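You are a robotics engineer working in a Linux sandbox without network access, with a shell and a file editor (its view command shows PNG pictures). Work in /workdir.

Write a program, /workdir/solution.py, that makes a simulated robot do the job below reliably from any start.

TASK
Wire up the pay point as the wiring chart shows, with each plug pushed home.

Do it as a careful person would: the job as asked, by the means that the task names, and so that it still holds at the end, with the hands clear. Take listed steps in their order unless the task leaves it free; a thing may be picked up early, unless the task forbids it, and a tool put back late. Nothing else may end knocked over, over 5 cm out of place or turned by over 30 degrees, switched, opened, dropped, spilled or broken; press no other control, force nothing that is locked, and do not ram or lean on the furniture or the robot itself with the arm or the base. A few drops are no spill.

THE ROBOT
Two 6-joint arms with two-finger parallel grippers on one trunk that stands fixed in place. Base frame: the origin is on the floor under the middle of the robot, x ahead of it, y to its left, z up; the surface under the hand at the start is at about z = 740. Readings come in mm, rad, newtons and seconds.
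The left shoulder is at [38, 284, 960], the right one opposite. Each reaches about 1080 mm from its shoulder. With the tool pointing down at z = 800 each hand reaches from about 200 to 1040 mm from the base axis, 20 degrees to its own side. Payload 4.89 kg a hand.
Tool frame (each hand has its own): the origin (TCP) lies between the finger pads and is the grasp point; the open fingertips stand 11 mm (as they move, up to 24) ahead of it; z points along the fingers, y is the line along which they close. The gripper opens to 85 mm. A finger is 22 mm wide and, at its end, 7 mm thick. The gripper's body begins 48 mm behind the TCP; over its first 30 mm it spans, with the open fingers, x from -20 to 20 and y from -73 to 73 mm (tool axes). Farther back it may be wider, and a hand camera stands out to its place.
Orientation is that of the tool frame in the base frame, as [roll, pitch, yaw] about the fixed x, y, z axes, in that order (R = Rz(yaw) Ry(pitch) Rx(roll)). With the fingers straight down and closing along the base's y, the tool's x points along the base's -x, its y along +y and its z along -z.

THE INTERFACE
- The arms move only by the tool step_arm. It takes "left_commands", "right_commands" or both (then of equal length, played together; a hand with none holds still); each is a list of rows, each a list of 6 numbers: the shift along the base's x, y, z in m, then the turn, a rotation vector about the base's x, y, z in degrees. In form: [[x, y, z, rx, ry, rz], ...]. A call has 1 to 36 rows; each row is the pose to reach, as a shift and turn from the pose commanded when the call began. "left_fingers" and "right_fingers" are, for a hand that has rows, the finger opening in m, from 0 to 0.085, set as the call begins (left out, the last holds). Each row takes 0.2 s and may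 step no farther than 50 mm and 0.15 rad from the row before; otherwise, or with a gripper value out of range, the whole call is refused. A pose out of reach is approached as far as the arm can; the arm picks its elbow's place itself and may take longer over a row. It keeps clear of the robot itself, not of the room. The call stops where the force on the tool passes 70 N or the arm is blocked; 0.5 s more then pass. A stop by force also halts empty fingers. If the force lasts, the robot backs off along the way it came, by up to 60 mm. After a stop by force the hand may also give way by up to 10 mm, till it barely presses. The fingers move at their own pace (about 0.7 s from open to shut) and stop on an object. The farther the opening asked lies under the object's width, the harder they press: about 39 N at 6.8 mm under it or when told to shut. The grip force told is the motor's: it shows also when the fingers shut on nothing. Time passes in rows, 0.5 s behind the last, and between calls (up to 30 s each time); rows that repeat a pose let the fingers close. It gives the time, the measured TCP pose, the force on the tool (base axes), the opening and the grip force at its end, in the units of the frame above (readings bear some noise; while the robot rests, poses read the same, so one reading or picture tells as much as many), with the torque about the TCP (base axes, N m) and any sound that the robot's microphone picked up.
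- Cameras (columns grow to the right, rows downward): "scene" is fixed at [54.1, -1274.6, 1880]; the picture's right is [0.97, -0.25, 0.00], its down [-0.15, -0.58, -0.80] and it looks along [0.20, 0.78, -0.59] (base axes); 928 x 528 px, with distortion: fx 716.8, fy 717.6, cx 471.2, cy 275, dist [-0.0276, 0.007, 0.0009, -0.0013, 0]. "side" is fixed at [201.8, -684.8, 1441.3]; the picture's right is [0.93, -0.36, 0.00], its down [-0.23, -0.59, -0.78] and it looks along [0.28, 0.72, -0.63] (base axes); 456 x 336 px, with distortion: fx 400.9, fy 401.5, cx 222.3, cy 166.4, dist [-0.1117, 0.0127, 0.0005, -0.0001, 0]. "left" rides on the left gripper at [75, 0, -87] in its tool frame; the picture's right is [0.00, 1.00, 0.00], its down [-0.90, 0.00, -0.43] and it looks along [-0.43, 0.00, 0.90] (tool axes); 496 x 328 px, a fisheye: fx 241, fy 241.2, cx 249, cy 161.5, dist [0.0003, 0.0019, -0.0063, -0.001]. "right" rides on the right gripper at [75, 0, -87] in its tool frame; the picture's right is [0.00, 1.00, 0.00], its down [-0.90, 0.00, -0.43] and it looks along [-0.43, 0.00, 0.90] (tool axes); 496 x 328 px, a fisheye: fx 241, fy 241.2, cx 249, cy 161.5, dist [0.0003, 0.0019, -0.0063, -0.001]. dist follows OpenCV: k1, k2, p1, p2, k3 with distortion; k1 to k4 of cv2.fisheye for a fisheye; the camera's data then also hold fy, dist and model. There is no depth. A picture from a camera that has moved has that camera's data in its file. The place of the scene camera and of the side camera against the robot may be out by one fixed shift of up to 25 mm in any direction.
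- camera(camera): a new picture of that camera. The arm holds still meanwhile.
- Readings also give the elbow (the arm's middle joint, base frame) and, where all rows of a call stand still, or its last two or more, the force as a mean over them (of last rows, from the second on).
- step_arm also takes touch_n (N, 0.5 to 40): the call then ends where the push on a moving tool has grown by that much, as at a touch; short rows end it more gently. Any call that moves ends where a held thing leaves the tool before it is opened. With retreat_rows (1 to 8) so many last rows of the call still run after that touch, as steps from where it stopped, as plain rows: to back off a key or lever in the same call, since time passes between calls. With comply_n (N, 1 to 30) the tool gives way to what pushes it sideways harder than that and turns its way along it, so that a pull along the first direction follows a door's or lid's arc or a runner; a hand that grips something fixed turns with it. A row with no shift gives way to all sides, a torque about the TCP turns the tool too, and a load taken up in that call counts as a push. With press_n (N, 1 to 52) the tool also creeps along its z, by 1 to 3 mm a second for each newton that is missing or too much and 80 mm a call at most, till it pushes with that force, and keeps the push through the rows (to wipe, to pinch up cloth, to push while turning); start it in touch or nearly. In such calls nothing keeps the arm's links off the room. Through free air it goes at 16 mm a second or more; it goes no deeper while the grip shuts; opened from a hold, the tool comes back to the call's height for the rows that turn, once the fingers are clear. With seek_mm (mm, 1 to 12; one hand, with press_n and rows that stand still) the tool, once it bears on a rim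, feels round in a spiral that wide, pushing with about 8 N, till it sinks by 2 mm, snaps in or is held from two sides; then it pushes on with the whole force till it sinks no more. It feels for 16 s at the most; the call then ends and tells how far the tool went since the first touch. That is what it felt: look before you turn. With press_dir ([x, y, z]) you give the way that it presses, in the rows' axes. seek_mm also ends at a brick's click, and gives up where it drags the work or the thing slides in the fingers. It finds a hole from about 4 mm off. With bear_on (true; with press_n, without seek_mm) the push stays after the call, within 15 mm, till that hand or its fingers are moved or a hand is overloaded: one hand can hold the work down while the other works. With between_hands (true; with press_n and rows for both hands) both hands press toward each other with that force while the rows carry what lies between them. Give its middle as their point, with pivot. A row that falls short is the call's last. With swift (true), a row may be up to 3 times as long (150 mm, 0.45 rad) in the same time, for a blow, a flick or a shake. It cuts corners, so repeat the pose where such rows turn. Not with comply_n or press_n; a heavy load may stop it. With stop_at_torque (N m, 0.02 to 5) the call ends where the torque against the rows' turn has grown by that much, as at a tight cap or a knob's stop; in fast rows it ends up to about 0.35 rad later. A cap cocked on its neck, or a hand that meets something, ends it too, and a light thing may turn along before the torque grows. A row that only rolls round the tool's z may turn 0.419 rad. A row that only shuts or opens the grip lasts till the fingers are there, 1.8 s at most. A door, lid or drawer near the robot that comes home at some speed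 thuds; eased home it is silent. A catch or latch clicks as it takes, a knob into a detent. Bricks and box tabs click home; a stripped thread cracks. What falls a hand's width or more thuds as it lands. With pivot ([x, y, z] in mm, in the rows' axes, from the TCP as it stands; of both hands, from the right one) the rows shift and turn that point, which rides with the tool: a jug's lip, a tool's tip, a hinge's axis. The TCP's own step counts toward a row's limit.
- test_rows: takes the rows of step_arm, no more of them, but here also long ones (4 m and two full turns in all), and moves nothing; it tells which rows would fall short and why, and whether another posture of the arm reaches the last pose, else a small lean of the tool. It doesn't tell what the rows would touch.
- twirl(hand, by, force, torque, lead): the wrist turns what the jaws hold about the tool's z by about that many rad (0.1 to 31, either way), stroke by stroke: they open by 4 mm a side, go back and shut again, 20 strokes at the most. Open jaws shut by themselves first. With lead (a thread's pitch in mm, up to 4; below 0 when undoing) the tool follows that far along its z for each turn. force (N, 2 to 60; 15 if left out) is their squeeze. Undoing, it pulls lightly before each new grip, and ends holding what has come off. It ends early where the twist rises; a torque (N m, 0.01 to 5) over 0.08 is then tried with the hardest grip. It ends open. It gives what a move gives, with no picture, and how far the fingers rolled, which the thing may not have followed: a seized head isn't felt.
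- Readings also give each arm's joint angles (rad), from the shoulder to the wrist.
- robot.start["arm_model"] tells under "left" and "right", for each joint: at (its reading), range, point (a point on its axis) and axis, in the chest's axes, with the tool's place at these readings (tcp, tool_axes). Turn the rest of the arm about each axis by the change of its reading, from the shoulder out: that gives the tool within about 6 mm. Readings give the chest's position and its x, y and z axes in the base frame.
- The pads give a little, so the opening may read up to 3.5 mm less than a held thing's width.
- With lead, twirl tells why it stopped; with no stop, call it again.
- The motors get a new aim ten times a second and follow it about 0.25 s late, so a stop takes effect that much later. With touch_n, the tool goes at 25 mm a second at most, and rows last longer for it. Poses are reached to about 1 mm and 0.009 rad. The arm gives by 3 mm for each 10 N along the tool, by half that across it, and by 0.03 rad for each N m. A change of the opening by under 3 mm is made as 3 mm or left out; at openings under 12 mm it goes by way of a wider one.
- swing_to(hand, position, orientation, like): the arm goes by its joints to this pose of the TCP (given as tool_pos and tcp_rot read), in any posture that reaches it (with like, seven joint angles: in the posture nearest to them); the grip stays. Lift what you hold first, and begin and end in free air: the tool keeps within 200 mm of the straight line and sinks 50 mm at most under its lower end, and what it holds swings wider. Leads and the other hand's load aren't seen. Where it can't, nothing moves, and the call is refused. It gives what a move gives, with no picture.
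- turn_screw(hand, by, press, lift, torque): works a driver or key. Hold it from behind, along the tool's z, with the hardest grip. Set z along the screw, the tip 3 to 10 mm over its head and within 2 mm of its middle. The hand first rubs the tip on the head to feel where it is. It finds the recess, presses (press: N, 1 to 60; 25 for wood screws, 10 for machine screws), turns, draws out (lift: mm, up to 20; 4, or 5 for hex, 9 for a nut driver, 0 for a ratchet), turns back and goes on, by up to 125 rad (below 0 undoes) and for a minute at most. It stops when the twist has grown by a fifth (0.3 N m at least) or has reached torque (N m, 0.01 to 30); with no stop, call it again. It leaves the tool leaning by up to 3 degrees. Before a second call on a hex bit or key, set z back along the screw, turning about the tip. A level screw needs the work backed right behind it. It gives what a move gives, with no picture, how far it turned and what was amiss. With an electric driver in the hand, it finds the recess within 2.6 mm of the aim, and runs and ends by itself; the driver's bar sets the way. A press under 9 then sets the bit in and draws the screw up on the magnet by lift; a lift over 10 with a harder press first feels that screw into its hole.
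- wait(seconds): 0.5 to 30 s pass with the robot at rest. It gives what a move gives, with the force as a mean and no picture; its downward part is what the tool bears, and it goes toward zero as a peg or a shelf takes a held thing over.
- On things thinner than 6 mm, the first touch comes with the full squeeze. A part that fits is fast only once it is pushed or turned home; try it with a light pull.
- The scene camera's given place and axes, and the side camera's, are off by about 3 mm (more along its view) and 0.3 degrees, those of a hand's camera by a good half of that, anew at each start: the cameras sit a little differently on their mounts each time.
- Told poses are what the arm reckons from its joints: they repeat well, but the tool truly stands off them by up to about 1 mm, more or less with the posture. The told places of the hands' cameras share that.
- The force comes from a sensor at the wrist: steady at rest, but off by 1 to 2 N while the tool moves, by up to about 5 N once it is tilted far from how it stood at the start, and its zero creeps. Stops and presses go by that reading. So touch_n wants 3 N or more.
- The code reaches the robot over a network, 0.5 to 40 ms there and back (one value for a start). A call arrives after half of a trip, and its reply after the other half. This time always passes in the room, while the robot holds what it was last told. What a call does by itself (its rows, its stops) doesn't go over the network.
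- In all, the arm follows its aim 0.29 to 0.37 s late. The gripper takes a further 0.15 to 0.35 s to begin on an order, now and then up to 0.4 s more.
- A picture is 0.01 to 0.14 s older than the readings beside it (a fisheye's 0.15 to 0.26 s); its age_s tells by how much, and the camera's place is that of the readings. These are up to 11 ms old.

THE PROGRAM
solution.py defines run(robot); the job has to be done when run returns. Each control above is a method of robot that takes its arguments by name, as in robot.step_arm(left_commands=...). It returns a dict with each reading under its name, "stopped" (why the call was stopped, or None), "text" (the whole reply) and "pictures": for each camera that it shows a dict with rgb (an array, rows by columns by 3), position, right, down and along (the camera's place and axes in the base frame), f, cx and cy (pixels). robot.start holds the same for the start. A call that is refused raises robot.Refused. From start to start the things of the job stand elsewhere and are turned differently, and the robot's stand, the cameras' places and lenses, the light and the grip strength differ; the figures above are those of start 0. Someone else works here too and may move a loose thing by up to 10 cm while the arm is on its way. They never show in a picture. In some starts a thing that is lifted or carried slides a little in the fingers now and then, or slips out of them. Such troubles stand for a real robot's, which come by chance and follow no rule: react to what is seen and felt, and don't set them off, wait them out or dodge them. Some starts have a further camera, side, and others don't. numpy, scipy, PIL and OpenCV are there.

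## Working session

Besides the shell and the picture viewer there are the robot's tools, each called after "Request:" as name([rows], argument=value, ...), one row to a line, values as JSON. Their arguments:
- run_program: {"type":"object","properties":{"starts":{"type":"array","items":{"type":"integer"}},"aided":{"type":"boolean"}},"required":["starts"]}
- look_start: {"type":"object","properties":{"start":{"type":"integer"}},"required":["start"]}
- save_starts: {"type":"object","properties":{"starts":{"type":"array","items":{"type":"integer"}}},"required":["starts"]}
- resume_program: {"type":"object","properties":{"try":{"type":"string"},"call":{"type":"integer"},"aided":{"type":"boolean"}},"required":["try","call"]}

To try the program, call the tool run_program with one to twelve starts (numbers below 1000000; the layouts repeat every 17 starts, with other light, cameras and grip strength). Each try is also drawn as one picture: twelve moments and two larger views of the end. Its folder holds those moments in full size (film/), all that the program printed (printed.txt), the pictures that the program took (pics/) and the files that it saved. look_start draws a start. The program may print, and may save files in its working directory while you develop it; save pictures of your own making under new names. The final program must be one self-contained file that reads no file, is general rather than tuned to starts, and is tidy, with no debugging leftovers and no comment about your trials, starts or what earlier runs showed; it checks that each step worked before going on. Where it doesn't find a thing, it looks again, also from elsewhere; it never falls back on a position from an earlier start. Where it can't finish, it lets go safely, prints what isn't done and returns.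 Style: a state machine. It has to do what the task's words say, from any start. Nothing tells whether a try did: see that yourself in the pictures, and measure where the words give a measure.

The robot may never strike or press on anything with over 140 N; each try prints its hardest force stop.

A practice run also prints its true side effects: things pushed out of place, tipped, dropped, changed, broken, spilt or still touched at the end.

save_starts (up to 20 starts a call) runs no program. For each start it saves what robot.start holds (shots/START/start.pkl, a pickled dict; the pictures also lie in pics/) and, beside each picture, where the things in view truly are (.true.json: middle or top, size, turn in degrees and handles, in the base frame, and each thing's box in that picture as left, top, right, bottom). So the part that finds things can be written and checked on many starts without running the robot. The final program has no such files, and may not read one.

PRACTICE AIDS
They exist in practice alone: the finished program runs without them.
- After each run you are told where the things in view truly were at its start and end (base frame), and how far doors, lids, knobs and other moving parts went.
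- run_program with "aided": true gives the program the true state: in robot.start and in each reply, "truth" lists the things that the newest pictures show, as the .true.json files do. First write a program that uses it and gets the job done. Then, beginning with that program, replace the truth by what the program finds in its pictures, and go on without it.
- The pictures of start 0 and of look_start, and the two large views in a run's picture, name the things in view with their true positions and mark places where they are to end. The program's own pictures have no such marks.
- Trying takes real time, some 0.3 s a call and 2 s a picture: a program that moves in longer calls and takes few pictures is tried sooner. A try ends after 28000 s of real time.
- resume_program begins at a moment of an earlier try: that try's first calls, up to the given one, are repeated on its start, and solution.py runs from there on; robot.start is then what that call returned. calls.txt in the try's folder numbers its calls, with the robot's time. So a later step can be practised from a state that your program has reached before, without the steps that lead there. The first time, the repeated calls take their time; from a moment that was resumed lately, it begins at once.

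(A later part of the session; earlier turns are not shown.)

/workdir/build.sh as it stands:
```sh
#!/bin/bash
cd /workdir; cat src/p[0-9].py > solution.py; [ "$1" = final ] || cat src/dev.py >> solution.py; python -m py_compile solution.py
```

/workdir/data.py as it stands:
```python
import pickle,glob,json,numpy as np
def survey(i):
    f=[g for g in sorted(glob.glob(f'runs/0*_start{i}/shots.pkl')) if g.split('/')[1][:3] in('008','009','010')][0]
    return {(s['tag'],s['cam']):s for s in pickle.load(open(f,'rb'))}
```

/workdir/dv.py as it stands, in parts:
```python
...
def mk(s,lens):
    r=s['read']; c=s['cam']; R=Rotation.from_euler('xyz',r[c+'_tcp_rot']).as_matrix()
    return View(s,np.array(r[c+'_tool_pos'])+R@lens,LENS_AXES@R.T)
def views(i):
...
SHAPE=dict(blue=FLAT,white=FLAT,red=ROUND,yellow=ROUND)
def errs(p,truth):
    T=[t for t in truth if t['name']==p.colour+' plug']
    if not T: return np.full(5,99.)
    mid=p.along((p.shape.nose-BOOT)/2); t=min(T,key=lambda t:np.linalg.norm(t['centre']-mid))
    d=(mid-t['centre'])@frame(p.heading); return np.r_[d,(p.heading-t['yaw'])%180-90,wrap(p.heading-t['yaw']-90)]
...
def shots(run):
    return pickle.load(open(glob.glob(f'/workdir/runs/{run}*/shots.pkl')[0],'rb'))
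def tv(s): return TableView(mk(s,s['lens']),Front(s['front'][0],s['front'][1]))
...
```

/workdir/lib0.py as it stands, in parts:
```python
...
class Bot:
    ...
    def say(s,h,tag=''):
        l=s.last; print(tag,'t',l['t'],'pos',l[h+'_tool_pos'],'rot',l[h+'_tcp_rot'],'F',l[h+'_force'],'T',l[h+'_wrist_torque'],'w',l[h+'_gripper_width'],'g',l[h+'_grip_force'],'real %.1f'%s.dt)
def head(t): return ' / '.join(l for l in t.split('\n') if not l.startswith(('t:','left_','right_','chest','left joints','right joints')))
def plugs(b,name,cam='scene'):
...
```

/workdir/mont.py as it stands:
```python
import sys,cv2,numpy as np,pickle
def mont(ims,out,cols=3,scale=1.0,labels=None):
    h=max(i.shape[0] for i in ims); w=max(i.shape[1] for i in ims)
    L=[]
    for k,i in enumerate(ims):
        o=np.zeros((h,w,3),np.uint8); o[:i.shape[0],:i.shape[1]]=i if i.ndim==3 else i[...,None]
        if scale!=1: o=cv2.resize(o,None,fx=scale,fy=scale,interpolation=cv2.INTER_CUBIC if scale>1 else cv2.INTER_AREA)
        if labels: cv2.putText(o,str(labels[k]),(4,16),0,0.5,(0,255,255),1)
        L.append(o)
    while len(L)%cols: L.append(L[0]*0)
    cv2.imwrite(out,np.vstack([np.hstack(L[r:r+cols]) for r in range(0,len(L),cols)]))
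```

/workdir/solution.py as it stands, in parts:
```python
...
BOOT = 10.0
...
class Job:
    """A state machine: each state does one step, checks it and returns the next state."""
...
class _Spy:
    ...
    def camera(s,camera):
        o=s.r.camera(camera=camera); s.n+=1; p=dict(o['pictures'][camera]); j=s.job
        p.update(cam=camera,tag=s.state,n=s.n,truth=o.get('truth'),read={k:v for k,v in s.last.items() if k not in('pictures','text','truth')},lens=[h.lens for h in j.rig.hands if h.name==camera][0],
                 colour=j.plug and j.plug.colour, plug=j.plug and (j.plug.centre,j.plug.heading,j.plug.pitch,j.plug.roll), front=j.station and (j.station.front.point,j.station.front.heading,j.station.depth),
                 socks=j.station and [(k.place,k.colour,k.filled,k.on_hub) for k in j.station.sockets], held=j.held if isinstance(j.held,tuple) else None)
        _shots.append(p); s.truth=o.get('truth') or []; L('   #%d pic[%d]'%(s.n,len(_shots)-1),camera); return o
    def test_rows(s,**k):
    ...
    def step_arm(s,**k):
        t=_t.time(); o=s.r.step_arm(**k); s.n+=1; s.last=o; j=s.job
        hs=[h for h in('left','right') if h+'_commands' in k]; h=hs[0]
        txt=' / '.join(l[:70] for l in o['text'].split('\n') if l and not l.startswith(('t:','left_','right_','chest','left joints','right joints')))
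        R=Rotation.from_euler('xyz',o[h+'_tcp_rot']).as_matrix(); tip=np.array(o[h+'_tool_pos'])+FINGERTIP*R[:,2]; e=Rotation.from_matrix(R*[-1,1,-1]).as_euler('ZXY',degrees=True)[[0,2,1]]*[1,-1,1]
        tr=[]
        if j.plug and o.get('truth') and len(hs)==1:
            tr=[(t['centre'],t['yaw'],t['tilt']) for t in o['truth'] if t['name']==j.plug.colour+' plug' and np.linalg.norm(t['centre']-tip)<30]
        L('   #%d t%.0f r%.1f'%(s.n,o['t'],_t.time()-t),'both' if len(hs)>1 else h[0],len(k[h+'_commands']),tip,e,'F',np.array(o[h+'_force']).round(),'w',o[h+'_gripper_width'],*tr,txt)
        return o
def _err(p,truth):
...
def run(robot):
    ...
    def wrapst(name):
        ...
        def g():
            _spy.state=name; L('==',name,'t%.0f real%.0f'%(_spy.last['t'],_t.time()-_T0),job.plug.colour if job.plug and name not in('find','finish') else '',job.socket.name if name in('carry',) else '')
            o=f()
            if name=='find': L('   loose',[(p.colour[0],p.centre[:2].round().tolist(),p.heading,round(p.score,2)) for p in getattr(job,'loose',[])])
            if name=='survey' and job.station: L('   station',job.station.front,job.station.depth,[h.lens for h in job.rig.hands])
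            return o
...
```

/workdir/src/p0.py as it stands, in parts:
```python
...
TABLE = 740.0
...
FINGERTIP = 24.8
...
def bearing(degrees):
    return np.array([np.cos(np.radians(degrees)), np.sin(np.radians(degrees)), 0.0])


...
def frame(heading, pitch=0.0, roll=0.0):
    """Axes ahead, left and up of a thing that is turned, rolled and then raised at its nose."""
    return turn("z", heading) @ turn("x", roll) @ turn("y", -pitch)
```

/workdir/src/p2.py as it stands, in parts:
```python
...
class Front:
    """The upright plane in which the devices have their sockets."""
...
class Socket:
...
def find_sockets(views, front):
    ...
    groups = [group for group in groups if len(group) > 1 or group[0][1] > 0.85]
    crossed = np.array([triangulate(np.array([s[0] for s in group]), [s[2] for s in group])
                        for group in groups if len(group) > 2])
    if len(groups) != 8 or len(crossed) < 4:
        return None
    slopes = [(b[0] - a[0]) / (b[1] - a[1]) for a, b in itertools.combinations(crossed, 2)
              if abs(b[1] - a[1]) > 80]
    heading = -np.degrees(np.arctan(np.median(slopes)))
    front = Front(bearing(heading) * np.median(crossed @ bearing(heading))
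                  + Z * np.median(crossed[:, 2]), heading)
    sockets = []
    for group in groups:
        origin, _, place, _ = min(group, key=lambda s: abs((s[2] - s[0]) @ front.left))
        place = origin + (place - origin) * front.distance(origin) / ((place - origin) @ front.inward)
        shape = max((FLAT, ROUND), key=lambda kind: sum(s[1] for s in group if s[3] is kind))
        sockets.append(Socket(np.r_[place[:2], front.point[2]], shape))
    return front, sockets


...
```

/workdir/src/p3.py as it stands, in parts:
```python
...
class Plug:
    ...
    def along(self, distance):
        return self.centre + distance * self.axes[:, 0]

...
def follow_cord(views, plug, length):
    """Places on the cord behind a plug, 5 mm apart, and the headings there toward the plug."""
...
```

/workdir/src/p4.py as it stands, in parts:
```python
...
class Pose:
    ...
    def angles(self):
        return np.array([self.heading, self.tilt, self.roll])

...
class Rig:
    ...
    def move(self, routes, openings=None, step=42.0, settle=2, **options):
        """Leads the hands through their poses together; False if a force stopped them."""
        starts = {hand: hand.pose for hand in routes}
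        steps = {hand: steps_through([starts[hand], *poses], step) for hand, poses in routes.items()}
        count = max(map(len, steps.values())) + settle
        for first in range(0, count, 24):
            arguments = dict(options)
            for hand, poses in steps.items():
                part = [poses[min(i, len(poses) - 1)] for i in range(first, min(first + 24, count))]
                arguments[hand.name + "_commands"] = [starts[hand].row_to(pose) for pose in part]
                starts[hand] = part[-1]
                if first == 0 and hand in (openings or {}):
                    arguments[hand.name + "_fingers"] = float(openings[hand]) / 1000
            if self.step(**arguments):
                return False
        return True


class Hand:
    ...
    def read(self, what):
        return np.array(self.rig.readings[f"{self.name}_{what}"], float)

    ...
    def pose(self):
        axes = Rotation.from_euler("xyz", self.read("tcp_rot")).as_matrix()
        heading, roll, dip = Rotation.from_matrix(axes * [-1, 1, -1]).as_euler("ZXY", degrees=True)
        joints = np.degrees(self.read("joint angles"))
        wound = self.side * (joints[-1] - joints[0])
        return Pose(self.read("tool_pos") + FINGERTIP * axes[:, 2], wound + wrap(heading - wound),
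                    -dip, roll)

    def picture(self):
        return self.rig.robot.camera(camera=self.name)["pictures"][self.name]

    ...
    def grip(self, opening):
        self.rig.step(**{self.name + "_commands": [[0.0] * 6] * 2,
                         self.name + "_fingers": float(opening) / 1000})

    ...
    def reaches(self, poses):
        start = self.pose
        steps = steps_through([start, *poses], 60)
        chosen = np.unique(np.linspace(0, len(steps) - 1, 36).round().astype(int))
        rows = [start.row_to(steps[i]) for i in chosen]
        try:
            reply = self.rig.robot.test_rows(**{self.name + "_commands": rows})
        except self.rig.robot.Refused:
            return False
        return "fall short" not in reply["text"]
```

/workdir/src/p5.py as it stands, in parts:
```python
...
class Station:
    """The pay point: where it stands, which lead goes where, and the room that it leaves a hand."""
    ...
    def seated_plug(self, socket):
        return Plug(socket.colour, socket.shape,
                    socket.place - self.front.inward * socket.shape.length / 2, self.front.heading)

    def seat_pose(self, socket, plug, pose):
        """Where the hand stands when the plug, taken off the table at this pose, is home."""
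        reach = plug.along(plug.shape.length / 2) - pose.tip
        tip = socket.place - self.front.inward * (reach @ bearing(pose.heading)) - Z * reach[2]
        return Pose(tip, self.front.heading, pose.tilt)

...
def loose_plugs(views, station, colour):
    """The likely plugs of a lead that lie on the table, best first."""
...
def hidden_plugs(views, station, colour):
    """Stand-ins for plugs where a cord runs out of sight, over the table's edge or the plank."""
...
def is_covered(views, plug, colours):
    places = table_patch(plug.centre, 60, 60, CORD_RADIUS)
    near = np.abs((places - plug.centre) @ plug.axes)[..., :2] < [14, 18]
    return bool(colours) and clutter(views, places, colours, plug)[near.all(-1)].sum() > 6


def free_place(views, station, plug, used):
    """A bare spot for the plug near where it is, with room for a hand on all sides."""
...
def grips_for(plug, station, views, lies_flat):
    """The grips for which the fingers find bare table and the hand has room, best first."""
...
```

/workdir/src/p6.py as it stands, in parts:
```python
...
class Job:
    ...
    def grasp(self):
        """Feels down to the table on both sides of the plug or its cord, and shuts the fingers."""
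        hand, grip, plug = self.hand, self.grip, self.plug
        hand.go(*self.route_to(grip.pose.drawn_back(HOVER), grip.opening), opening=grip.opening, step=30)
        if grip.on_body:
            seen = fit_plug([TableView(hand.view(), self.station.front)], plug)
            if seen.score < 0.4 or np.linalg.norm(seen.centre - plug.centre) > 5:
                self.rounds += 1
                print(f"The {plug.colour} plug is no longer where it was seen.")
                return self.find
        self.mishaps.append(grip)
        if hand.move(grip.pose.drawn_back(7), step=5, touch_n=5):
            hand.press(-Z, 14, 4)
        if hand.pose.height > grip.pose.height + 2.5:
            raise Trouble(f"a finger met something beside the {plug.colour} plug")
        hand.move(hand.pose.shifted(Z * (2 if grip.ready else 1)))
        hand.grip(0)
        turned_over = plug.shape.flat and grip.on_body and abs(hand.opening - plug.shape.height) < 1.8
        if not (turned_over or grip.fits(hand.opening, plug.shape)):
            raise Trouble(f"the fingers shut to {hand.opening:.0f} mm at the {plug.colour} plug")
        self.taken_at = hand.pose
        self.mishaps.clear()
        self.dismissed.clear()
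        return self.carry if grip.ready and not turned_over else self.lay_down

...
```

```bash
cd /workdir && python - <<'E'
s=open('src/p2.py').read()
s=s.replace('''    front = Front(bearing(heading) * np.median(crossed @ bearing(heading))
                  + Z * np.median(crossed[:, 2]), heading)
''','''    height = np.median(crossed[:, 2])
    if abs(height - front.point[2]) < 2.5:
        height = front.point[2]
    front = Front(bearing(heading) * np.median(crossed @ bearing(heading)) + Z * height, heading)
''')
open('src/p2.py','w').write(s)
E
cat > src/dev.py <<'E'


# ======== development wrapper
import pickle as _pk, time as _t, builtins as _b, traceback as _tb
_log=open('log.txt','w'); _shots=[]; _T0=_t.time()
np.set_printoptions(suppress=True,linewidth=200,precision=1)
def L(*a): _b.print(*a,file=_log,flush=True)
def S(*a): L('>>',*a)
def I(v): return '('+','.join('%d'%round(float(x)) for x in v)+')'
def F(v): return '('+','.join('%.1f'%float(x) for x in v)+')'
def print(*a): S('PRINT',*a); _b.print(*a)
class _Spy:
    def __init__(s,r): s.r=r; s.start=r.start; s.Refused=r.Refused; s.last=r.start; s.n=0; s.state=''; s.job=None; s.truth=[]; s.tests=0; s.stage=[]
    def camera(s,camera):
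        o=s.r.camera(camera=camera); s.n+=1; p=dict(o['pictures'][camera]); j=s.job
        p.update(cam=camera,tag=s.state,n=s.n,truth=o.get('truth'),read={k:v for k,v in s.last.items() if k not in('pictures','text','truth')},lens=[h.lens for h in j.rig.hands if h.name==camera][0],
                 colour=j.plug and j.plug.colour, plug=j.plug and (j.plug.centre,j.plug.heading,j.plug.pitch,j.plug.roll), front=j.station and (j.station.front.point,j.station.front.heading,j.station.depth),
                 socks=j.station and [(k.place,k.colour,k.filled,k.on_hub) for k in j.station.sockets], taken=j.taken_at and (j.taken_at.tip,*j.taken_at.angles))
        _shots.append(p); s.truth=o.get('truth') or []; L('   #%d pic[%d]'%(s.n,len(_shots)-1),camera); return o
    def test_rows(s,**k):
        o=s.r.test_rows(**k); s.n+=1
        if 'fall short' in o['text']: s.tests+=1; L('   test:',o['text'][:200].replace('\n',' / '))
        return o
    def step_arm(s,**k):
        t=_t.time(); o=s.r.step_arm(**k); s.n+=1; s.last=o; j=s.job; s.truth=o.get('truth') or s.truth
        hs=[h for h in('left','right') if h+'_commands' in k]; h=hs[0]
        txt=' / '.join(l[:90] for l in o['text'].split('\n') if l and not l.startswith(('t:','left_','right_','chest','left joints','right joints')))
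        R=Rotation.from_euler('xyz',o[h+'_tcp_rot']).as_matrix(); tip=np.array(o[h+'_tool_pos'])+FINGERTIP*R[:,2]; e=Rotation.from_matrix(R*[-1,1,-1]).as_euler('ZXY',degrees=True)[[0,2,1]]*[1,-1,1]
        tr=[]
        if j.plug and o.get('truth') and len(hs)==1:
            tr=[(t['centre'],t['yaw'],t['tilt']) for t in o['truth'] if t['name']==j.plug.colour+' plug' and np.linalg.norm(t['centre']-tip)<(30 if j.grip and j.grip.on_body else 150)]
        L('   #%d t%.0f r%.1f'%(s.n,o['t'],_t.time()-t),'both' if len(hs)>1 else h[0],len(k[h+'_commands']),tip,e,'F',np.array(o[h+'_force']).round(),'w',o[h+'_gripper_width'],*tr,txt)
        heard=[l for l in o['text'].split('\n') if l.startswith('heard')]
        if s.state=='insert': s.stage.append('%s%s'%(k.get('touch_n') or ('seek' if 'seek_mm' in k else '-'),'*' if heard else ''))
        if heard and (s.state!='insert' or heard!=['heard: snap']): S('HEARD',s.state,'#%d'%s.n,heard)
        if o['stopped'] and 'touch_n' not in k and 'seek_mm' not in k: S('STOP',s.state,'#%d'%s.n,txt[:150])
        return o
def _true(colour,near):
    T=[t for t in _spy.truth if t['name']==colour+' plug']
    return min(T,key=lambda t:np.linalg.norm(t['centre']-near)) if T else None
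def _err(p):
    mid=p.along((p.shape.nose-BOOT)/2); t=_true(p.colour,mid)
    if not t: return ''
    return 'err'+F((mid-t['centre'])@frame(p.heading))+' %.0f pitch%d'%((p.heading-t['yaw'])%180-90,t['tilt']-90)
_fit=fit_plug
def fit_plug(views,plug,free=False):
    p=_fit(views,plug,free); L('   fit',len(views),free,p.colour,p.centre,np.array([p.heading,p.pitch,p.roll]),'%.2f'%p.score,_err(p))
    if _spy.state=='inspect': _spy.stage.append('%s%.1f/%.2f'%(p.colour[0],(p.centre-plug.centre)[0],p.score))
    return p
def run(robot):
    global _spy
    _spy=_Spy(robot); job=Job(_spy); _spy.job=job
    def report(name,nxt,n0):
        p,g,h=job.plug,job.grip,job.hand
        if name=='survey' and job.station: S('station',F(job.station.middle),'%.2f'%job.station.front.heading,job.station.depth)
        if name=='find' and nxt=='examine': S('\n#%d t%.0f'%(n0,_spy.last['t']),p.colour,I([*p.centre[:2],p.heading]),'%.1f'%p.score,'->hub' if job.socket.on_hub else '->dev','views%d'%len(job.overview) if len(job.overview)>2 else '')
        if name=='examine': S('%.2f'%p.score,'' if job.lies_flat else 'RAISED'+F([p.centre[2]-TABLE,p.pitch]),_err(p) if nxt=='choose' else 'DISMISS')
        if name=='choose': S(*([h.name[0].upper(),'ready' if g.ready else 'BODY' if g.on_body else 'PINCH','d%d'%np.linalg.norm((p.along(p.shape.length/2)-g.pose.tip)[:2]),'o%d'%g.opening,I(g.pose.angles),'c%.1f'%g.cost,'back' if g.back_out.any() else ''] if nxt=='grasp' else ['NOGRIP']),'tests%d'%_spy.tests if _spy.tests else '')
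        if name=='grasp': S('w%.1f'%h.opening,'z%.1f'%h.pose.height)
        if name=='carry' and nxt=='insert':
            t=_true(p.colour,h.pose.tip)
            if t:
                seat=job.station.seat_pose(job.socket,p,job.taken_at); want=job.station.seated_plug(job.socket).along((p.shape.nose-BOOT)/2)+h.pose.tip-seat.tip
                S('inhand'+F(t['centre']-want),'%d,%d'%(t['yaw']%180-90,t['tilt']-90))
        if name in('insert','inspect'): S(name[:4],' '.join(_spy.stage[2*(name=='insert'):]))
        if name=='reseat': S('RESEAT',job.socket.name,job.socket.filled)
        if name=='lay_down': S('LAY',I(job.laid_at[-2][:2]),I(job.laid_at[-1][:2]),'at',I([*h.pose.tip[:2],h.pose.height,*h.pose.angles]),'w%.1f'%h.opening)
    def wrapst(name):
        f=getattr(job,name)
        def g():
            _spy.state=name; _spy.tests=0; _spy.stage=[]; n0=_spy.n; L('==',name,'t%.0f real%.0f'%(_spy.last['t'],_t.time()-_T0)); o=None
            try: o=f(); return o
            finally:
                try: report(name,getattr(o,'state',''),n0)
                except Exception: L('report failed',_tb.format_exc()[-200:])
        g.state=name; setattr(job,name,g)
    for n in 'survey find examine dismiss choose grasp carry insert release lay_down recover inspect reseat finish give_up'.split(): wrapst(n)
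    try: job.run()
    except Exception: S(_tb.format_exc()); _b.print(_tb.format_exc()[-600:])
    finally:
        _pk.dump(_shots,open('shots.pkl','wb')); S('\nEND t%.0f real%.0f'%(_spy.last['t'],_t.time()-_T0))
E
cat > sm.py <<'E'
import sys,glob,re
for d in sorted(glob.glob('/workdir/runs/%s*'%sys.argv[1])):
    try: t=open(d+'/log.txt').read()
    except: print(d,'no log'); continue
    out=''.join((' ' if not m.startswith('\n') else '')+m for m in re.findall(r'^>> (\n?.*(?:\n  (?:File|  [a-z]).*|\n\w+Error.*)*)',t,re.M))
    out=re.sub(' +',' ',out)
    if len(sys.argv)>2:
        out='\n'.join(l for l in out.split('\n') if re.search(r'[A-Z]{3}|seek|Error',l))
    print('##',d.split('/')[-1],out)
E
./build.sh && cat > t5.py <<'E'
from dv import *
import time
SH=shots('012')
def station(s):
    socks=[Socket(p,SHAPE[c],'',c,h,f) for p,c,f,h in s['socks']]
    return Station(Front(*s['front'][:2]),socks,s['front'][2])
ex=[s for s in SH if s['tag']=='examine']
for a,b in zip(ex[::2],ex[1::2]):
    st=station(a); V=[tv(a),tv(b)]; p=Plug(a['colour'],SHAPE[a['colour']],*a['plug'],score=1)
    t=time.process_time(); p=fit_plug(V,fit_plug(V,p)); q=fit_plug(V,p,True); t1=time.process_time(); g=grips_for(p,st,V,q.lies_flat)
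    print(p.colour,p.centre,round(p.score,2),errs(p,a['truth'])[:4],q.lies_flat,len(follow_cord(V,p,150)),len(g),[(x.ready,x.on_body,x.opening,round(np.linalg.norm(p.along(15)-x.pose.tip)),x.pose.angles.round().tolist(),round(x.cost,1),x.back_out.any()) for x in sorted(g,key=lambda x:not x.ready)[:1]],'%.1f %.1f'%(t1-t,time.process_time()-t1))
ov=[s for s in SH if s['tag']=='find']
st=station(ov[-1]); V=[tv(s) for s in ov[-2:]]
for c in('red','yellow'):
    P=loose_plugs(V,st,c); print([(p.centre,p.heading,p.score) for p in P],[(p.centre,p.heading) for p in hidden_plugs(V,st,c)],free_place(V,st,P[0],[P[0].centre]),is_covered(V,P[0],['blue']))
E
python t5.py | sed 's/np.float64//g;s/np.//g'
```

```text
blue [392.91  14.27 746.  ] 0.9 [-0.11 -0.72  0.   -0.16] True 30 631 [(True_, True, 33.0, 17, [82.0, 12.0, 0.0], (0.7), False_)] 0.3 0.5
blue [351.15 -52.52 746.  ] 0.9 [-0.01  0.05  0.   -0.52] True 30 630 [(True_, True, 33.0, 17, [82.0, 12.0, 0.0], (0.7), False_)] 0.3 0.5
white [395.94 112.55 746.  ] 0.86 [-0.06  0.16 -0.   -0.78] True 30 530 [(True_, True, 33.0, 17, [-99.0, 12.0, 0.0], (0.8), False_)] 0.3 0.6
white [348.31 119.54 746.  ] 0.85 [ 0.05 -0.47 -0.   -0.55] True 30 648 [(True_, True, 33.0, 17, [-99.0, 12.0, 0.0], (0.8), False_)] 0.3 0.7
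red [ 315.61 -139.89  747.  ] 0.85 [-0.96 -0.48  0.   -0.02] True 30 576 [(True_, True, 30.0, 17, [98.0, 12.0, 0.0], (0.8), False_)] 0.5 0.7
red [363.86 -23.58 747.  ] 0.89 [ 0.29  0.34  0.   -0.25] True 30 554 [(True_, True, 30.0, 17, [60.0, 12.0, 0.0], (0.7), False_)] 0.3 0.7
red [ 269.61 -113.67  747.  ] 0.86 [ 0.52 -0.46  0.   -0.28] True 30 270 [(False, False, 20.0, 44, [74.0, 0.0, 0.0], (1.8), True_)] 0.3 0.4
yellow [289.65  54.6  747.  ] 0.88 [-0.61 -0.33  0.   -0.23] True 30 378 [(True_, True, 25.0, 14, [-88.0, 12.0, 0.0], (1.5), False_)] 0.4 0.5
red [ 269.56 -113.4   747.  ] 0.86 [ 0.76 -0.32  0.   -0.28] True 30 270 [(False, False, 20.0, 44, [74.0, 0.0, 0.0], (1.8), True_)] 0.3 0.5
yellow [205.56  -1.25 747.  ] 0.85 [-1.78 -0.26  0.    0.06] True 30 486 [(True_, True, 30.0, 17, [-84.0, 12.0, 0.0], (0.7), False_)] 0.4 0.7
yellow [205.48  -1.22 748.69] 0.87 [-1.83 -0.29  1.69  1.49] True 30 486 [(True_, True, 30.0, 17, [-83.0, 12.0, 0.0], (0.7), False_)] 0.2 0.7
[(array([ 269.44, -111.72,  747.  ]), 70.0, 1.0634351968765259), (array([ 392.44, -149.22,  747.  ]), -90.0, 0.755323052406311), (array([411.94, -63.72, 747.  ]), 70.0, 0.7211145162582397), (array([432.94, -27.72, 747.  ]), -150.0, 0.6595895290374756)] [] [320.44 -89.22 742.  ] True
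[(array([204.94,  -3.72, 747.  ]), -90.0, 1.2299447059631348), (array([378.94,   3.78, 747.  ]), 130.0, 0.6385900974273682), (array([422.44, -42.72, 747.  ]), 160.0, 0.5764905214309692)] [(array([204.3 ,  16.92, 742.  ]), (100.03781575162941))] [278.44  12.78 742.  ] False
```

Request:
run_program(starts=[2,0,1], aided=true)

```text
start 2: the program ran to its end; ended at 858 s after 588 calls; force stops 0; side effects: none; picture: runs/013_start2/film.png
truly, at the start (base frame, mm): blue lead middle [374.0, -139.0, 742.0]; blue plug middle [345.0, 19.0, 746.0], turned -8.0 degrees; blue plug middle [392.0, 13.0, 746.0], turned -8.0 degrees; white lead middle [395.0, 273.0, 742.0]; white plug middle [349.0, 121.0, 746.0], turned 172.0 degrees; white plug middle [396.0, 114.0, 746.0], turned 172.0 degrees; red lead middle [315.0, -299.0, 742.0]; red plug middle [268.0, -146.0, 747.0], turned 9.0 degrees; red plug middle [315.0, -139.0, 747.0], turned 9.0 degrees; yellow lead middle [260.0, 211.0, 742.0]; yellow plug middle [242.0, 52.0, 747.0], turned -178.0 degrees; yellow plug middle [290.0, 54.0, 747.0], turned -178.0 degrees; wiring chart middle [769.0, 6.0, 873.0], turned -95.0 degrees
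truly, at the end (base frame, mm): blue lead middle [342.0, -66.0, 754.0]; blue plug middle [483.0, 66.0, 782.0], turned -90.0 degrees; blue plug middle [483.0, -184.0, 781.0], turned -91.0 degrees; white lead middle [332.0, 114.0, 757.0]; white plug middle [483.0, 22.0, 781.0], turned -91.0 degrees; white plug middle [483.0, 180.0, 781.0], turned -89.0 degrees; red lead middle [349.0, 156.0, 763.0]; red plug middle [478.0, -16.0, 777.0], turned 77.0 degrees; red plug middle [484.0, 315.0, 781.0], turned 91.0 degrees; yellow lead middle [257.0, 213.0, 742.0]; yellow plug middle [268.0, 62.0, 747.0], turned -154.0 degrees; yellow plug middle [290.0, 54.0, 747.0], turned -178.0 degrees
Setback: a finger met something beside the red plug
Setback: a move was refused: 42 is not a number from 0.5 to 40
Not done: no plug in hub socket 3, hub socket 4, the yellow lead's device

start 0: the program ran to its end; ended at 855 s after 584 calls; force stops 0; side effects: none; picture: runs/013_start0/film.png
truly, at the start (base frame, mm): blue lead middle [446.0, -218.0, 742.0]; blue plug middle [408.0, -76.0, 746.0], turned 26.0 degrees; blue plug middle [451.0, -55.0, 746.0], turned 26.0 degrees; white lead middle [428.0, 249.0, 743.0]; white plug middle [419.0, 99.0, 746.0], turned 172.0 degrees; white plug middle [466.0, 92.0, 746.0], turned 172.0 degrees; red lead middle [289.0, -166.0, 742.0]; red plug middle [241.0, -13.0, 747.0], turned 9.0 degrees; red plug middle [289.0, -5.0, 747.0], turned 9.0 degrees; yellow lead middle [353.0, 307.0, 742.0]; yellow plug middle [253.0, 182.0, 747.0], turned 150.0 degrees; yellow plug middle [294.0, 158.0, 747.0], turned 150.0 degrees; wiring chart middle [775.0, -30.0, 873.0], turned -82.0 degrees
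truly, at the end (base frame, mm): blue lead middle [344.0, -37.0, 755.0]; blue plug middle [483.0, 66.0, 782.0], turned -90.0 degrees; blue plug middle [483.0, -185.0, 782.0], turned -90.0 degrees; white lead middle [370.0, 131.0, 749.0]; white plug middle [482.0, 23.0, 782.0], turned -93.0 degrees; white plug middle [490.0, 82.0, 746.0], turned -175.0 degrees; red lead middle [309.0, -71.0, 744.0]; red plug middle [342.0, 125.0, 749.0], turned -18.0 degrees; red plug middle [407.0, -4.0, 747.0], turned 0.0 degrees; yellow lead middle [352.0, 307.0, 742.0]; yellow plug middle [253.0, 182.0, 747.0], turned 151.0 degrees; yellow plug middle [294.0, 158.0, 747.0], turned 150.0 degrees
Setback: the fingers shut to 0 mm at the white plug
Setback: the fingers shut to 0 mm at the white plug
Setback: the fingers shut to 0 mm at the white plug
Setback: the fingers shut to 0 mm at the white plug
Setback: the fingers shut to 0 mm at the white plug
Setback: the fingers shut to 0 mm at the white plug
Setback: the fingers shut to 0 mm at the white plug
Setback: the fingers shut to 0 mm at the white plug
Setback: the fingers shut to 0 mm at the white plug
Setback: the fingers shut to 0 mm at the white plug
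Not done: no plug in the red lead's device, the white lead's device, hub socket 3, hub socket 4, the yellow lead's device

start 1: the program ran to its end; ended at 791 s after 428 calls; force stops 0; side effects: none; picture: runs/013_start1/film.png
truly, at the start (base frame, mm): blue lead middle [382.0, -176.0, 746.0]; blue plug middle [434.0, -29.0, 746.0], turned -28.0 degrees; blue plug middle [477.0, -52.0, 746.0], turned -28.0 degrees; white lead middle [502.0, 381.0, 746.0]; white plug middle [446.0, 239.0, 746.0], turned 158.0 degrees; white plug middle [491.0, 221.0, 746.0], turned 158.0 degrees; red lead middle [415.0, -277.0, 742.0]; red plug middle [324.0, -146.0, 747.0], turned 26.0 degrees; red plug middle [367.0, -124.0, 747.0], turned 26.0 degrees; yellow lead middle [443.0, 239.0, 742.0]; yellow plug middle [374.0, 95.0, 747.0], turned 163.0 degrees; yellow plug middle [419.0, 81.0, 747.0], turned 163.0 degrees; wiring chart middle [803.0, 93.0, 873.0], turned -96.0 degrees
truly, at the end (base frame, mm): blue lead middle [395.0, -31.0, 756.0]; blue plug middle [533.0, 116.0, 782.0], turned -90.0 degrees; blue plug middle [533.0, -135.0, 782.0], turned -90.0 degrees; white lead middle [386.0, 127.0, 755.0]; white plug middle [533.0, 72.0, 782.0], turned -90.0 degrees; white plug middle [533.0, 230.0, 781.0], turned -90.0 degrees; red lead middle [407.0, 185.0, 758.0]; red plug middle [535.0, 365.0, 782.0], turned -89.0 degrees; red plug middle [535.0, 28.0, 782.0], turned -90.0 degrees; yellow lead middle [472.0, -96.0, 773.0]; yellow plug middle [535.0, -270.0, 782.0], turned 100.0 degrees; yellow plug middle [535.0, -16.0, 782.0], turned -91.0 degrees
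Setback: a finger met something beside the white plug
Setback: a finger met something beside the yellow plug
All leads are plugged in as the chart shows.
```

```bash
cd /workdir && python sm.py 013 | cut -c1-260
```

```text
## 013_start0  station (499.3,-0.2,782.0) -0.00 306.0
#15 t14 white (465,90,-100) 1.3 ->dev 0.89 err(0.7,0.2,0.0) -1 pitch0 L BODY d17 o33 (81,0,-24) c2.2 w0.0 z11.6 PRINT Setback: the fingers shut to 0 mm at the white plug
#33 t42 white (465,89,-100) 1.3 ->dev 0.87 err(1.4,0.5,0.0) -1 pitch0 L BODY d8 o33 (80,0,-24) c3.1 w0.0 z11.6 PRINT Setback: the fingers shut to 0 mm at the white plug
#51 t69 white (466,89,-100) 1.4 ->dev 0.87 err(0.8,-0.3,-0.0) -1 pitch0 L BODY d29 o33 (80,0,-24) c3.4 w0.0 z11.1 PRINT Setback: the fingers shut to 0 mm at the white plug
#69 t97 white (472,89,-90) 1.3 ->dev 0.87 err(1.3,-0.1,-0.0) -1 pitch0 L BODY d2 o33 (80,12,-24) c4.2 w0.0 z10.8 PRINT Setback: the fingers shut to 0 mm at the white plug
#87 t124 white (474,87,-90) 1.3 ->dev 0.86 err(1.4,-0.1,-0.0) -0 pitch0 L PINCH d170 o20 (-65,24,6) c5.9 w0.0 z6.8 PRINT Setback: the fingers shut to 0 mm at the white plug
#104 t149 white (474,87,-90) 1.3 ->dev 0.86 err(0.7,0.3,-0.0) -1 pitch0 L PINCH d179 o20 (-70,24,6) c7.1 w0.0 z6.9 PRINT Setback: the fingers shut to 0 mm at the white plug
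#121 t175 white (474,89,-90) 1.3 ->dev 0.87 err(1.4,-0.0,-0.0) -1 pitch0 NOGRIP 
#130 t184 blue (450,-54,110) 1.3 ->dev 0.90 err(-1.5,0.0,0.0) -1 pitch0 R BODY d17 o33 (-65,0,12) c1.2 w18.0 z4.3 LAY (451,-55) (403,-16) at (403,-18,8,-80,0,0) w18.0
#152 t222 white (474,89,-90) 1.3 ->dev 0.86 err(1.1,0.6,-0.0) -1 pitch0 L BODY d15 o33 (82,12,-24) c2.7 w0.0 z12.7 PRINT Setback: the fingers shut to 0 mm at the white plug
#170 t250 white (475,89,-90) 1.3 ->dev 0.86 err(1.7,-0.0,-0.0) -0 pitch0 L BODY d7 o33 (86,12,-24) c3.6 w0.0 z11.6 PRINT Setback: the fingers shut to 0 mm at the white plug
#188 t276 white (477,89,-90) 1.3 ->dev 0.86 err(1.5,-0.1,-0.0) -2 pitch0 L PINCH d171 o20 (-69,24,6) c5.9 w0.4 z6.7 PRINT Setback: the fingers shut to 0 mm at the white plug
#205 t302 white (477,89,-90) 1.3 ->dev 0.86 err(1.6,-0.0,-0.0) -2 pitch0 L PINCH d181 o20 (-69,24,6) c6.9 w0.0 z6.6 PRINT Setback: the fingers shut to 0 mm at the white plug
#222 t327 white (478,90,-90) 1.3 ->dev 0.85 err(1.3,-1.1,-0.0) -2 pitch0 NOGRIP 
#231 t337 white (418,98,-100) 1.2 ->hub 0.88 err(0.6,-0.1,0.0) -1 pitch0 L ready d16 o33 (-99,12,0) c0.8 w16.7 z3.4 inhand(-0.9,0.3,0.5) -1,0 inse 22*
#255 t379 white (408,53,-30) 0.6 ->dev 0.19 RAISED(2.9,-14.0) DISMISS
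#264 t389 white (411,51,-30) 0.6 ->dev 0.21 DISMISS
#273 t399 white (408,53,-30) 0.6 ->dev 0.19 RAISED(3.0,-14.3) DISMISS
#282 t409 white (412,51,-30) 0.6 ->dev 0.25 DISMISS
#291 t419 white (381,69,150) 0.6 ->dev 0.31 RAISED(8.9,-15.8) DISMISS
#300 t429 white (387,66,-20) 0.6 ->dev 0.30 RAISED(8.6,-17.2) DISMISS
#309 t438 blue (403,-75,120) 1.2 ->hub 0.74 RAISED(12.8,1.0) err(-4.3,-0.4,6.8) -0 pitch0 R BODY d28 o33 (-64,0,0) c1.6 w16.7 z-0.3 LAY (408,-79) (360,-103) at (363,-118,1,-80,0,0) w16.7
#331 t476 white (387,66,-20) 0.6 ->dev 0.29 RAISED(8.2,-17.2) DISMISS
#340 t486 white (472,42,0) 0.9 ->dev 0.35 DISMISS
#349 t496 white (429,45,170) 0.7 ->dev 0.24 DISMISS
#358 t506 blue (357,-99,100) 1.2 ->hub 0.85 err(-0.8,-0.6,0.0) -1 pitch0 R PINCH d91 o20 (80,0,0) c2.8 back w2.9 z0.4 LAY (359,-99) (340,11) at (344,-66,1,80,0,0) w2.9
#380 t550 white (415,48,-30) 0.6 ->dev 0.24 DISMISS
#389 t560 blue (369,-36,130) 1.3 ->dev 0.89 err(-1.0,-0.3,0.0) 0 pitch0 R ready d19 o28 (133,12,0) c1.5 back w16.7 z3.2 inhand(0.4,-0.2,0.1) 1,0 inse 22*
#413 t604 white (472,42,0) 0.9 ->dev 0.35 DISMISS
#422 t614 blue (327,-1,90) 1.4 ->hub 0.90 err(-1.3,-0.5,0.0) -0 pitch0 L ready d16 o33 (91,12,0) c0.8 w16.7 z3.0 inhand(0.2,0.7,-0.0) 1,0 inse 22*
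#445 t656 white (418,47,170) 0.8 ->dev 0.24 DISMISS
#454 t665 white (291,203,-180) 0.6 ->dev 0.34 DISMISS
#463 t674 red (241,-9,100) 1.1 ->dev 0.82 err(-0.4,0.3,0.0) -0 pitch0 L PINCH d92 o20 (-85,0,0) c2.8 back w2.9 z0.8 LAY (243,-13) (279,65) at (288,-13,2,-85,0,0) w2.9
#485 t718 white (418,47,170) 0.7 ->dev 0.25 RAISED(6.4,16.2) DISMISS
#494 t727 white (426,21,160) 0.6 ->dev 0.21 DISMISS
#503 t737 white (387,65,150) 0.7 ->dev 0.34 RAISED(6.2,-11.9) DISMISS
#512 t747 red (285,66,90) 1.4 ->dev 0.87 err(-0.3,-0.8,-1.0) 1 pitch-4 L BODY d1 o30 (89,0,0) c1.7 w13.7 z0.2 LAY (286,62) (342,140) at (342,153,2,89,0,0) w13.7
#534 t787 white (430,44,-180) 0.8 ->dev 0.24 DISMISS
#543 t797 white (379,68,150) 0.8 ->dev 0.35 RAISED(9.8,-17.7) DISMISS
#552 t807 white (382,66,150) 0.7 ->dev 0.37 RAISED(6.7,-9.4) DISMISS
#561 t817 red (319,32,120) 1.3 ->dev 0.80 err(-1.2,-0.6,0.0) -2 pitch0 L PINCH d52 o20 (-58,0,0) c2.0 back w3.2 z0.8 LAY (321,30) (396,-10) at (403,-47,1,-80,0,0) w3.2 PRINT Not done: no plug in the red lead's device, the white lead's device, hub socket 3, hub
END t855 real1068
## 013_start1  station (550.6,50.4,782.0) -0.05 308.0
#15 t15 white (489,219,-110) 1.3 ->dev 0.88 err(-1.3,-0.3,-0.0) -1 pitch0 L BODY d17 o33 (67,0,-12) c1.2 w18.1 z5.1 LAY (491,221) (455,170) at (454,172,8,80,0,0) w18.1
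#37 t54 blue (477,-49,60) 1.3 ->dev 0.89 err(-0.7,0.1,0.0) -0 pitch0 R ready d16 o33 (62,12,0) c0.7 w16.8 z3.2 inhand(1.3,0.1,-0.0) 0,0 inse 22*
#60 t95 blue (435,-27,60) 1.3 ->hub 0.91 err(0.8,-1.0,0.0) -0 pitch0 L ready d16 o33 (62,12,0) c0.7 w16.8 z3.2 inhand(-0.6,0.1,0.0) 0,0 inse 22*
#83 t139 white (452,170,-100) 1.3 ->dev 0.87 err(-0.9,0.6,-3.0) -1 pitch-1 L ready d16 o33 (-102,12,0) c0.8 back w17.2 z2.9 inhand(-0.8,-0.2,4.3) -1,0 inse 22 seek 30*
#110 t195 white (446,236,-100) 1.2 ->hub 0.87 err(-0.2,-0.5,0.0) -1 pitch0 L PINCH d41 o15 (75,0,0) c2.1 w15.5 z3.0 PRINT Setback: a finger met something beside the white plug
#125 t218 white (446,236,-100) 1.2 ->hub 0.86 err(-0.3,0.4,0.0) -1 pitch0 L BODY d28 o24 (75,0,0) c3.3 w17.2 z0.3 LAY (445,237) (404,170) at (406,184,5,80,0,0) w17.2
#147 t257 white (402,168,-100) 1.3 ->hub 0.88 err(-0.3,0.7,-1.0) -2 pitch-3 L PINCH d119 o20 (-67,0,0) c3.4 back w2.3 z0.6 LAY (405,169) (354,167) at (345,271,1,-67,0,0) w2.3
#169 t296 white (395,180,-70) 1.3 ->hub 0.87 err(0.6,0.8,-3.0) -3 pitch-5 L PINCH d71 o20 (-61,0,0) c2.4 back w2.3 z0.4 LAY (396,177) (329,135) at (308,188,1,-61,0,0) w2.3
#191 t338 white (329,135,-70) 1.2 ->hub 0.87 err(0.2,0.0,0.0) -1 pitch0 L ready d16 o33 (-72,12,0) c0.7 w17.2 z2.8 inhand(-0.7,0.1,-0.1) -1,-1 inse 22*
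#214 t381 red (326,-141,110) 1.3 ->dev 0.88 err(-1.4,-1.1,0.0) 0 pitch0 L ready d15 o30 (115,12,0) c0.8 w13.7 z3.4 inhand(0.2,-0.7,0.3) 0,0 inse 22*
#238 t443 red (333,-73,-50) 1.3 ->hub 0.85 err(0.1,-0.7,0.0) 0 pitch0 R PINCH d157 o20 (73,0,0) c4.4 back w3.1 z0.6 LAY (331,-73) (359,-18) at (328,123,5,73,0,0) w3.1
#260 t481 red (285,-25,-80) 1.3 ->hub 0.86 err(-0.2,0.5,0.0) -0 pitch0 L ready d15 o30 (-78,12,0) c1.1 back w13.7 z3.5 inhand(0.0,-0.5,0.1) 0,2 inse 22*
#285 t528 yellow (371,98,-100) 0.9 ->dev 0.86 err(-0.7,0.2,0.0) 0 pitch0 R BODY d28 o30 (80,0,0) c1.4 back w30.4 z2.8 PRINT Setback: a finger met something beside the yellow plug
#301 t551 yellow (371,98,-100) 0.9 ->dev 0.86 err(-0.5,0.2,0.0) -0 pitch0 R PINCH d82 o20 (77,0,0) c2.6 back w3.1 z1.0 LAY (372,98) (386,30) at (398,97,2,77,0,0) w3.1
#323 t595 yellow (347,80,-180) 1.2 ->dev 0.90 err(-1.3,0.9,0.0) 1 pitch0 R PINCH d112 o20 (76,0,0) c3.6 back w3.1 z1.0 LAY (350,76) (398,-9) at (491,-55,2,-4,0,0) w2.7
#346 t644 yellow (375,-75,-140) 1.3 ->hub 0.90 err(-0.1,-0.1,0.0) 1 pitch0 R ready d15 o30 (-139,12,0) c0.9 w13.7 z3.3 inhand(-0.0,-0.3,0.1) -1,0 inse 22*
#370 t688 yellow (351,26,140) 1.2 ->dev 0.89 err(-0.7,0.0,0.0) -0 pitch0 R ready d15 o30 (141,12,0) c0.9 back w13.2 z3.5 inhand(1.0,-0.0,-0.8) 1,0 inse 22* insp r-2.6/0.89 w-1.7/0.79 b-3.9/0.89 RESEAT hub socket 1 True insp r-2.1/0.90 w-2.4/0.79 b-2.1/0.88 w-0
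END t791 real1329
## 013_start2  station (500.6,0.2,782.0) 0.01 308.0
#15 t15 blue (394,17,80) 1.3 ->dev 0.90 err(0.0,-0.6,0.0) -0 pitch0 R ready d16 o33 (82,12,0) c0.7 w16.8 z3.1 inhand(0.4,-0.1,0.5) 0,0 inse 22*
#38 t60 blue (354,-52,80) 1.3 ->hub 0.90 err(-0.3,-1.1,0.0) -0 pitch0 L ready d16 o33 (83,12,0) c0.7 w16.8 z2.5 inhand(0.7,-1.1,-0.2) 0,0 inse 22*
#61 t102 white (396,112,-100) 1.2 ->dev 0.86 err(0.0,-0.1,-0.0) -1 pitch0 L ready d16 o33 (-99,12,0) c0.8 w16.8 z2.5 inhand(-1.1,-1.3,0.2) -1,0 inse 22*
#85 t144 white (349,119,-100) 1.1 ->hub 0.85 err(0.3,-0.4,-0.0) -0 pitch0 L ready d16 o33 (-98,12,0) c0.8 w16.8 z2.6 inhand(-1.7,-0.5,-0.3) 0,4 inse 22*
#109 t186 red (270,-143,100) 1.1 ->dev 0.87 err(0.4,-0.2,0.0) 0 pitch0 L PINCH d62 o20 (-86,0,0) c2.2 back w3.2 z0.6 LAY (270,-144) (343,-88) at (350,-135,4,-86,-1,0) w3.2
#131 t230 red (310,-143,130) 1.2 ->dev 0.86 err(-2.0,-0.6,0.0) 0 pitch0 L PINCH d42 o11 (-56,0,0) c2.5 back w11.2 z3.2 PRINT Setback: a finger met something beside the red plug
#146 t250 red (310,-142,130) 1.2 ->dev 0.86 err(-2.0,-0.3,0.0) -0 pitch0 L PINCH d112 o20 (-62,0,0) c3.2 back w3.2 z0.5 LAY (311,-140) (396,-124) at (406,-221,1,-88,0,0) w3.2
#168 t287 red (337,-152,150) 1.3 ->dev 0.80 err(-2.5,-0.5,0.0) 0 pitch0 L PINCH d82 o20 (-56,0,0) c2.6 back w3.2 z0.3 LAY (341,-154) (283,-169) at (286,-236,0,-104,0,0) w3.2
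#190 t328 red (312,-166,60) 1.4 ->dev 0.89 err(0.5,-0.2,0.0) -1 pitch2 L ready d15 o30 (60,12,0) c0.7 w13.1 z3.0 inhand(1.2,-0.5,0.2) 0,3 inse 22 seek* 30
#216 t400 red (360,-131,-70) 1.3 ->hub 0.83 err(-0.6,0.0,0.0) -2 pitch0 R ready d15 o30 (-68,12,0) c0.7 back w13.6 z2.9 inhand(-0.2,-0.1,0.1) 0,0 inse 22 seek 30 PRINT Setback: a move was refused: 42 is not a number from 0.5 to 40 LAY (492,-21) (405,-23) at (4
#244 t464 red (474,-2,-10) 1.1 ->hub 0.88 RAISED(35.5,1.7) err(-1.1,-0.7,-1.5) -0 pitch9 NOGRIP 
#253 t474 red (474,-1,-10) 1.0 ->hub 0.89 RAISED(36.3,0.1) err(-1.3,-0.8,-0.7) -1 pitch9 NOGRIP 
#262 t484 red (475,-4,-20) 1.0 ->hub 0.89 RAISED(34.9,-0.1) err(-0.8,-0.5,-2.1) -0 pitch9 NOGRIP 
#271 t495 red (474,-1,-10) 1.1 ->hub 0.89 RAISED(35.5,0.6) err(-1.2,-0.7,-1.5) -0 pitch9 NOGRIP 
#280 t505 red (474,-4,-20) 1.0 ->hub 0.88 RAISED(35.3,0.1) err(-1.0,-0.7,-1.7) -0 pitch9 NOGRIP 
#289 t516 red (474,-1,-10) 1.0 ->hub 0.89 RAISED(35.6,0.9) err(-1.2,-1.1,-1.4) -1 pitch9 NOGRIP 
#298 t526 red (474,-4,-20) 1.0 ->hub 0.88 RAISED(35.6,0.7) err(-1.0,-0.8,-1.4) -0 pitch9 NOGRIP 
#307 t536 red (474,-2,-10) 1.1 ->hub 0.88 RAISED(35.1,0.4) err(-0.8,-0.5,-1.9) 0 pitch9 NOGRIP 
#316 t547 red (475,-4,-20) 1.0 ->hub 0.88 RAISED(35.5,1.1) err(-1.4,-0.8,-1.5) -0 pitch9 NOGRIP 
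#325 t557 red (474,-1,-10) 1.0 ->hub 0.88 RAISED(35.0,1.0) err(-0.5,-0.8,-2.0) -1 pitch9 NOGRIP 
#334 t568 red (472,-1,-10) 1.0 ->hub 0.88 RAISED(35.8,1.3) err(-1.6,-0.7,-1.2) 0 pitch9 NOGRIP 
#343 t578 red (258,139,130) 0.7 ->hub 0.49 DISMISS
#352 t587 red (474,-4,-20) 1.0 ->hub 0.88 RAISED(34.9,2.4) err(-1.2,-0.7,-2.1) 0 pitch9 NOGRIP 
#361 t597 red (474,-4,-20) 1.0 ->hub 0.88 RAISED(35.9,1.1) err(-1.3,-0.8,-1.1) -0 pitch9 NOGRIP 
#370 t608 red (475,-4,-20) 1.0 ->hub 0.89 RAISED(35.4,1.8) err(-1.2,-0.6,-1.6) -0 pitch9 NOGRIP 
#379 t618 red (474,-1,-10) 1.1 ->hub 0.89 RAISED(35.6,1.5) err(-0.9,-0.7,-1.4) -1 pitch9 NOGRIP 
#388 t628 red (474,-2,-10) 1.0 ->hub 0.88 RAISED(35.2,1.5) err(-1.0,-0.8,-1.8) -0 pitch9 NOGRIP 
#397 t639 red (474,-4,-20) 1.1 ->hub 0.88 RAISED(36.0,2.0) err(-1.2,-0.7,-1.0) 1 pitch9 NOGRIP 
#406 t649 red (472,-2,-20) 1.0 ->hub 0.88 RAISED(36.6,0.6) err(-1.4,-0.9,-0.4) -0 pitch9 NOGRIP 
#415 t660 red (474,-4,-20) 1.0 ->hub 0.89 RAISED(35.9,1.0) err(-1.1,-0.9,-1.1) -0 pitch9 NOGRIP 
#424 t670 red (475,-4,-20) 1.0 ->hub 0.88 RAISED(35.4,1.3) err(-1.3,-0.6,-1.6) -0 pitch9 NOGRIP 
#433 t680 red (475,-4,-20) 1.1 ->hub 0.88 RAISED(35.4,1.4) err(-1.0,-0.8,-1.6) -1 pitch9 NOGRIP 
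#442 t691 red (474,-1,-10) 1.0 ->hub 0.88 RAISED(35.8,1.5) err(-1.1,-0.8,-1.2) -0 pitch9 NOGRIP 
#451 t701 red (474,-4,-20) 1.0 ->hub 0.89 RAISED(35.7,0.1) err(-1.3,-0.9,-1.3) -1 pitch9 NOGRIP 
#460 t712 red (474,-4,-20) 1.0 ->hub 0.88 RAISED(35.3,0.8) err(-1.1,-0.7,-1.7) -1 pitch9 NOGRIP 
#469 t722 red (474,-4,-20) 1.0 ->hub 0.88 RAISED(35.0,1.3) err(-0.8,-0.7,-2.0) 0 pitch9 NOGRIP 
#478 t732 red (475,-4,-20) 1.0 ->hub 0.88 RAISED(35.7,1.1) err(-1.5,-0.7,-1.3) -0 pitch9 NOGRIP 
#487 t743 red (474,-1,-10) 1.0 ->hub 0.89 RAISED(35.0,1.1) err(-0.8,-0.6,-2.0) -0 pitch9 NOGRIP 
#496 t753 red (474,-1,-10) 1.0 ->hub 0.88 RAISED(35.4,1.7) err(-1.2,-0.6,-1.6) 0 pitch9 NOGRIP 
#505 t764 red (474,-1,-10) 1.0 ->hub 0.88 RAISED(35.5,0.8) err(-1.1,-0.8,-1.5) -0 pitch9 NOGRIP 
#514 t774 red (474,-1,-10) 1.0 ->hub 0.88 RAISED(35.0,1.3) err(-0.8,-0.6,-2.0) -0 pitch9 NOGRIP 
#523 t784 red (475,-4,-20) 1.1 ->hub 0.88 RAISED(35.3,2.0) err(-1.2,-0.5,-1.7) -0 pitch9 NOGRIP 
#532 t795 red (475,-4,-20) 1.0 ->hub 0.88 RAISED(35.7,2.2) err(-0.9,-0.6,-1.3) -0 pitch9 NOGRIP 
#541 t805 red (475,-4,-20) 1.0 ->hub 0.88 RAISED(35.5,0.6) err(-0.9,-0.7,-1.5) -1 pitch9 NOGRIP 
#550 t815 red (475,-4,-20) 1.0 ->hub 0.89 RAISED(35.3,1.0) err(-0.9,-0.7,-1.7) 0 pitch9 NOGRIP 
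#559 t826 red (475,-4,-20) 1.0 ->hub 0.88 RAISED(35.9,2.0) err(-1.1,-1.0,-1.1) -1 pitch9 NOGRIP 
#568 t836 red (474,-1,-10) 1.0 ->hub 0.89 RAISED(35.5,1.1) err(-1.0,-0.5,-1.5) 0 pitch9 NOGRIP 
#577 t846 red (475,-2,-10) 1.1 ->hub 0.88 RAISED(35.9,0.1) err(-1.3,-0.7,-1.1) -0 pitch9 NOGRIP PRINT Not done: no plug in hub socket 3, hub socket 4, the yellow lead's device
END t858 real1187
```

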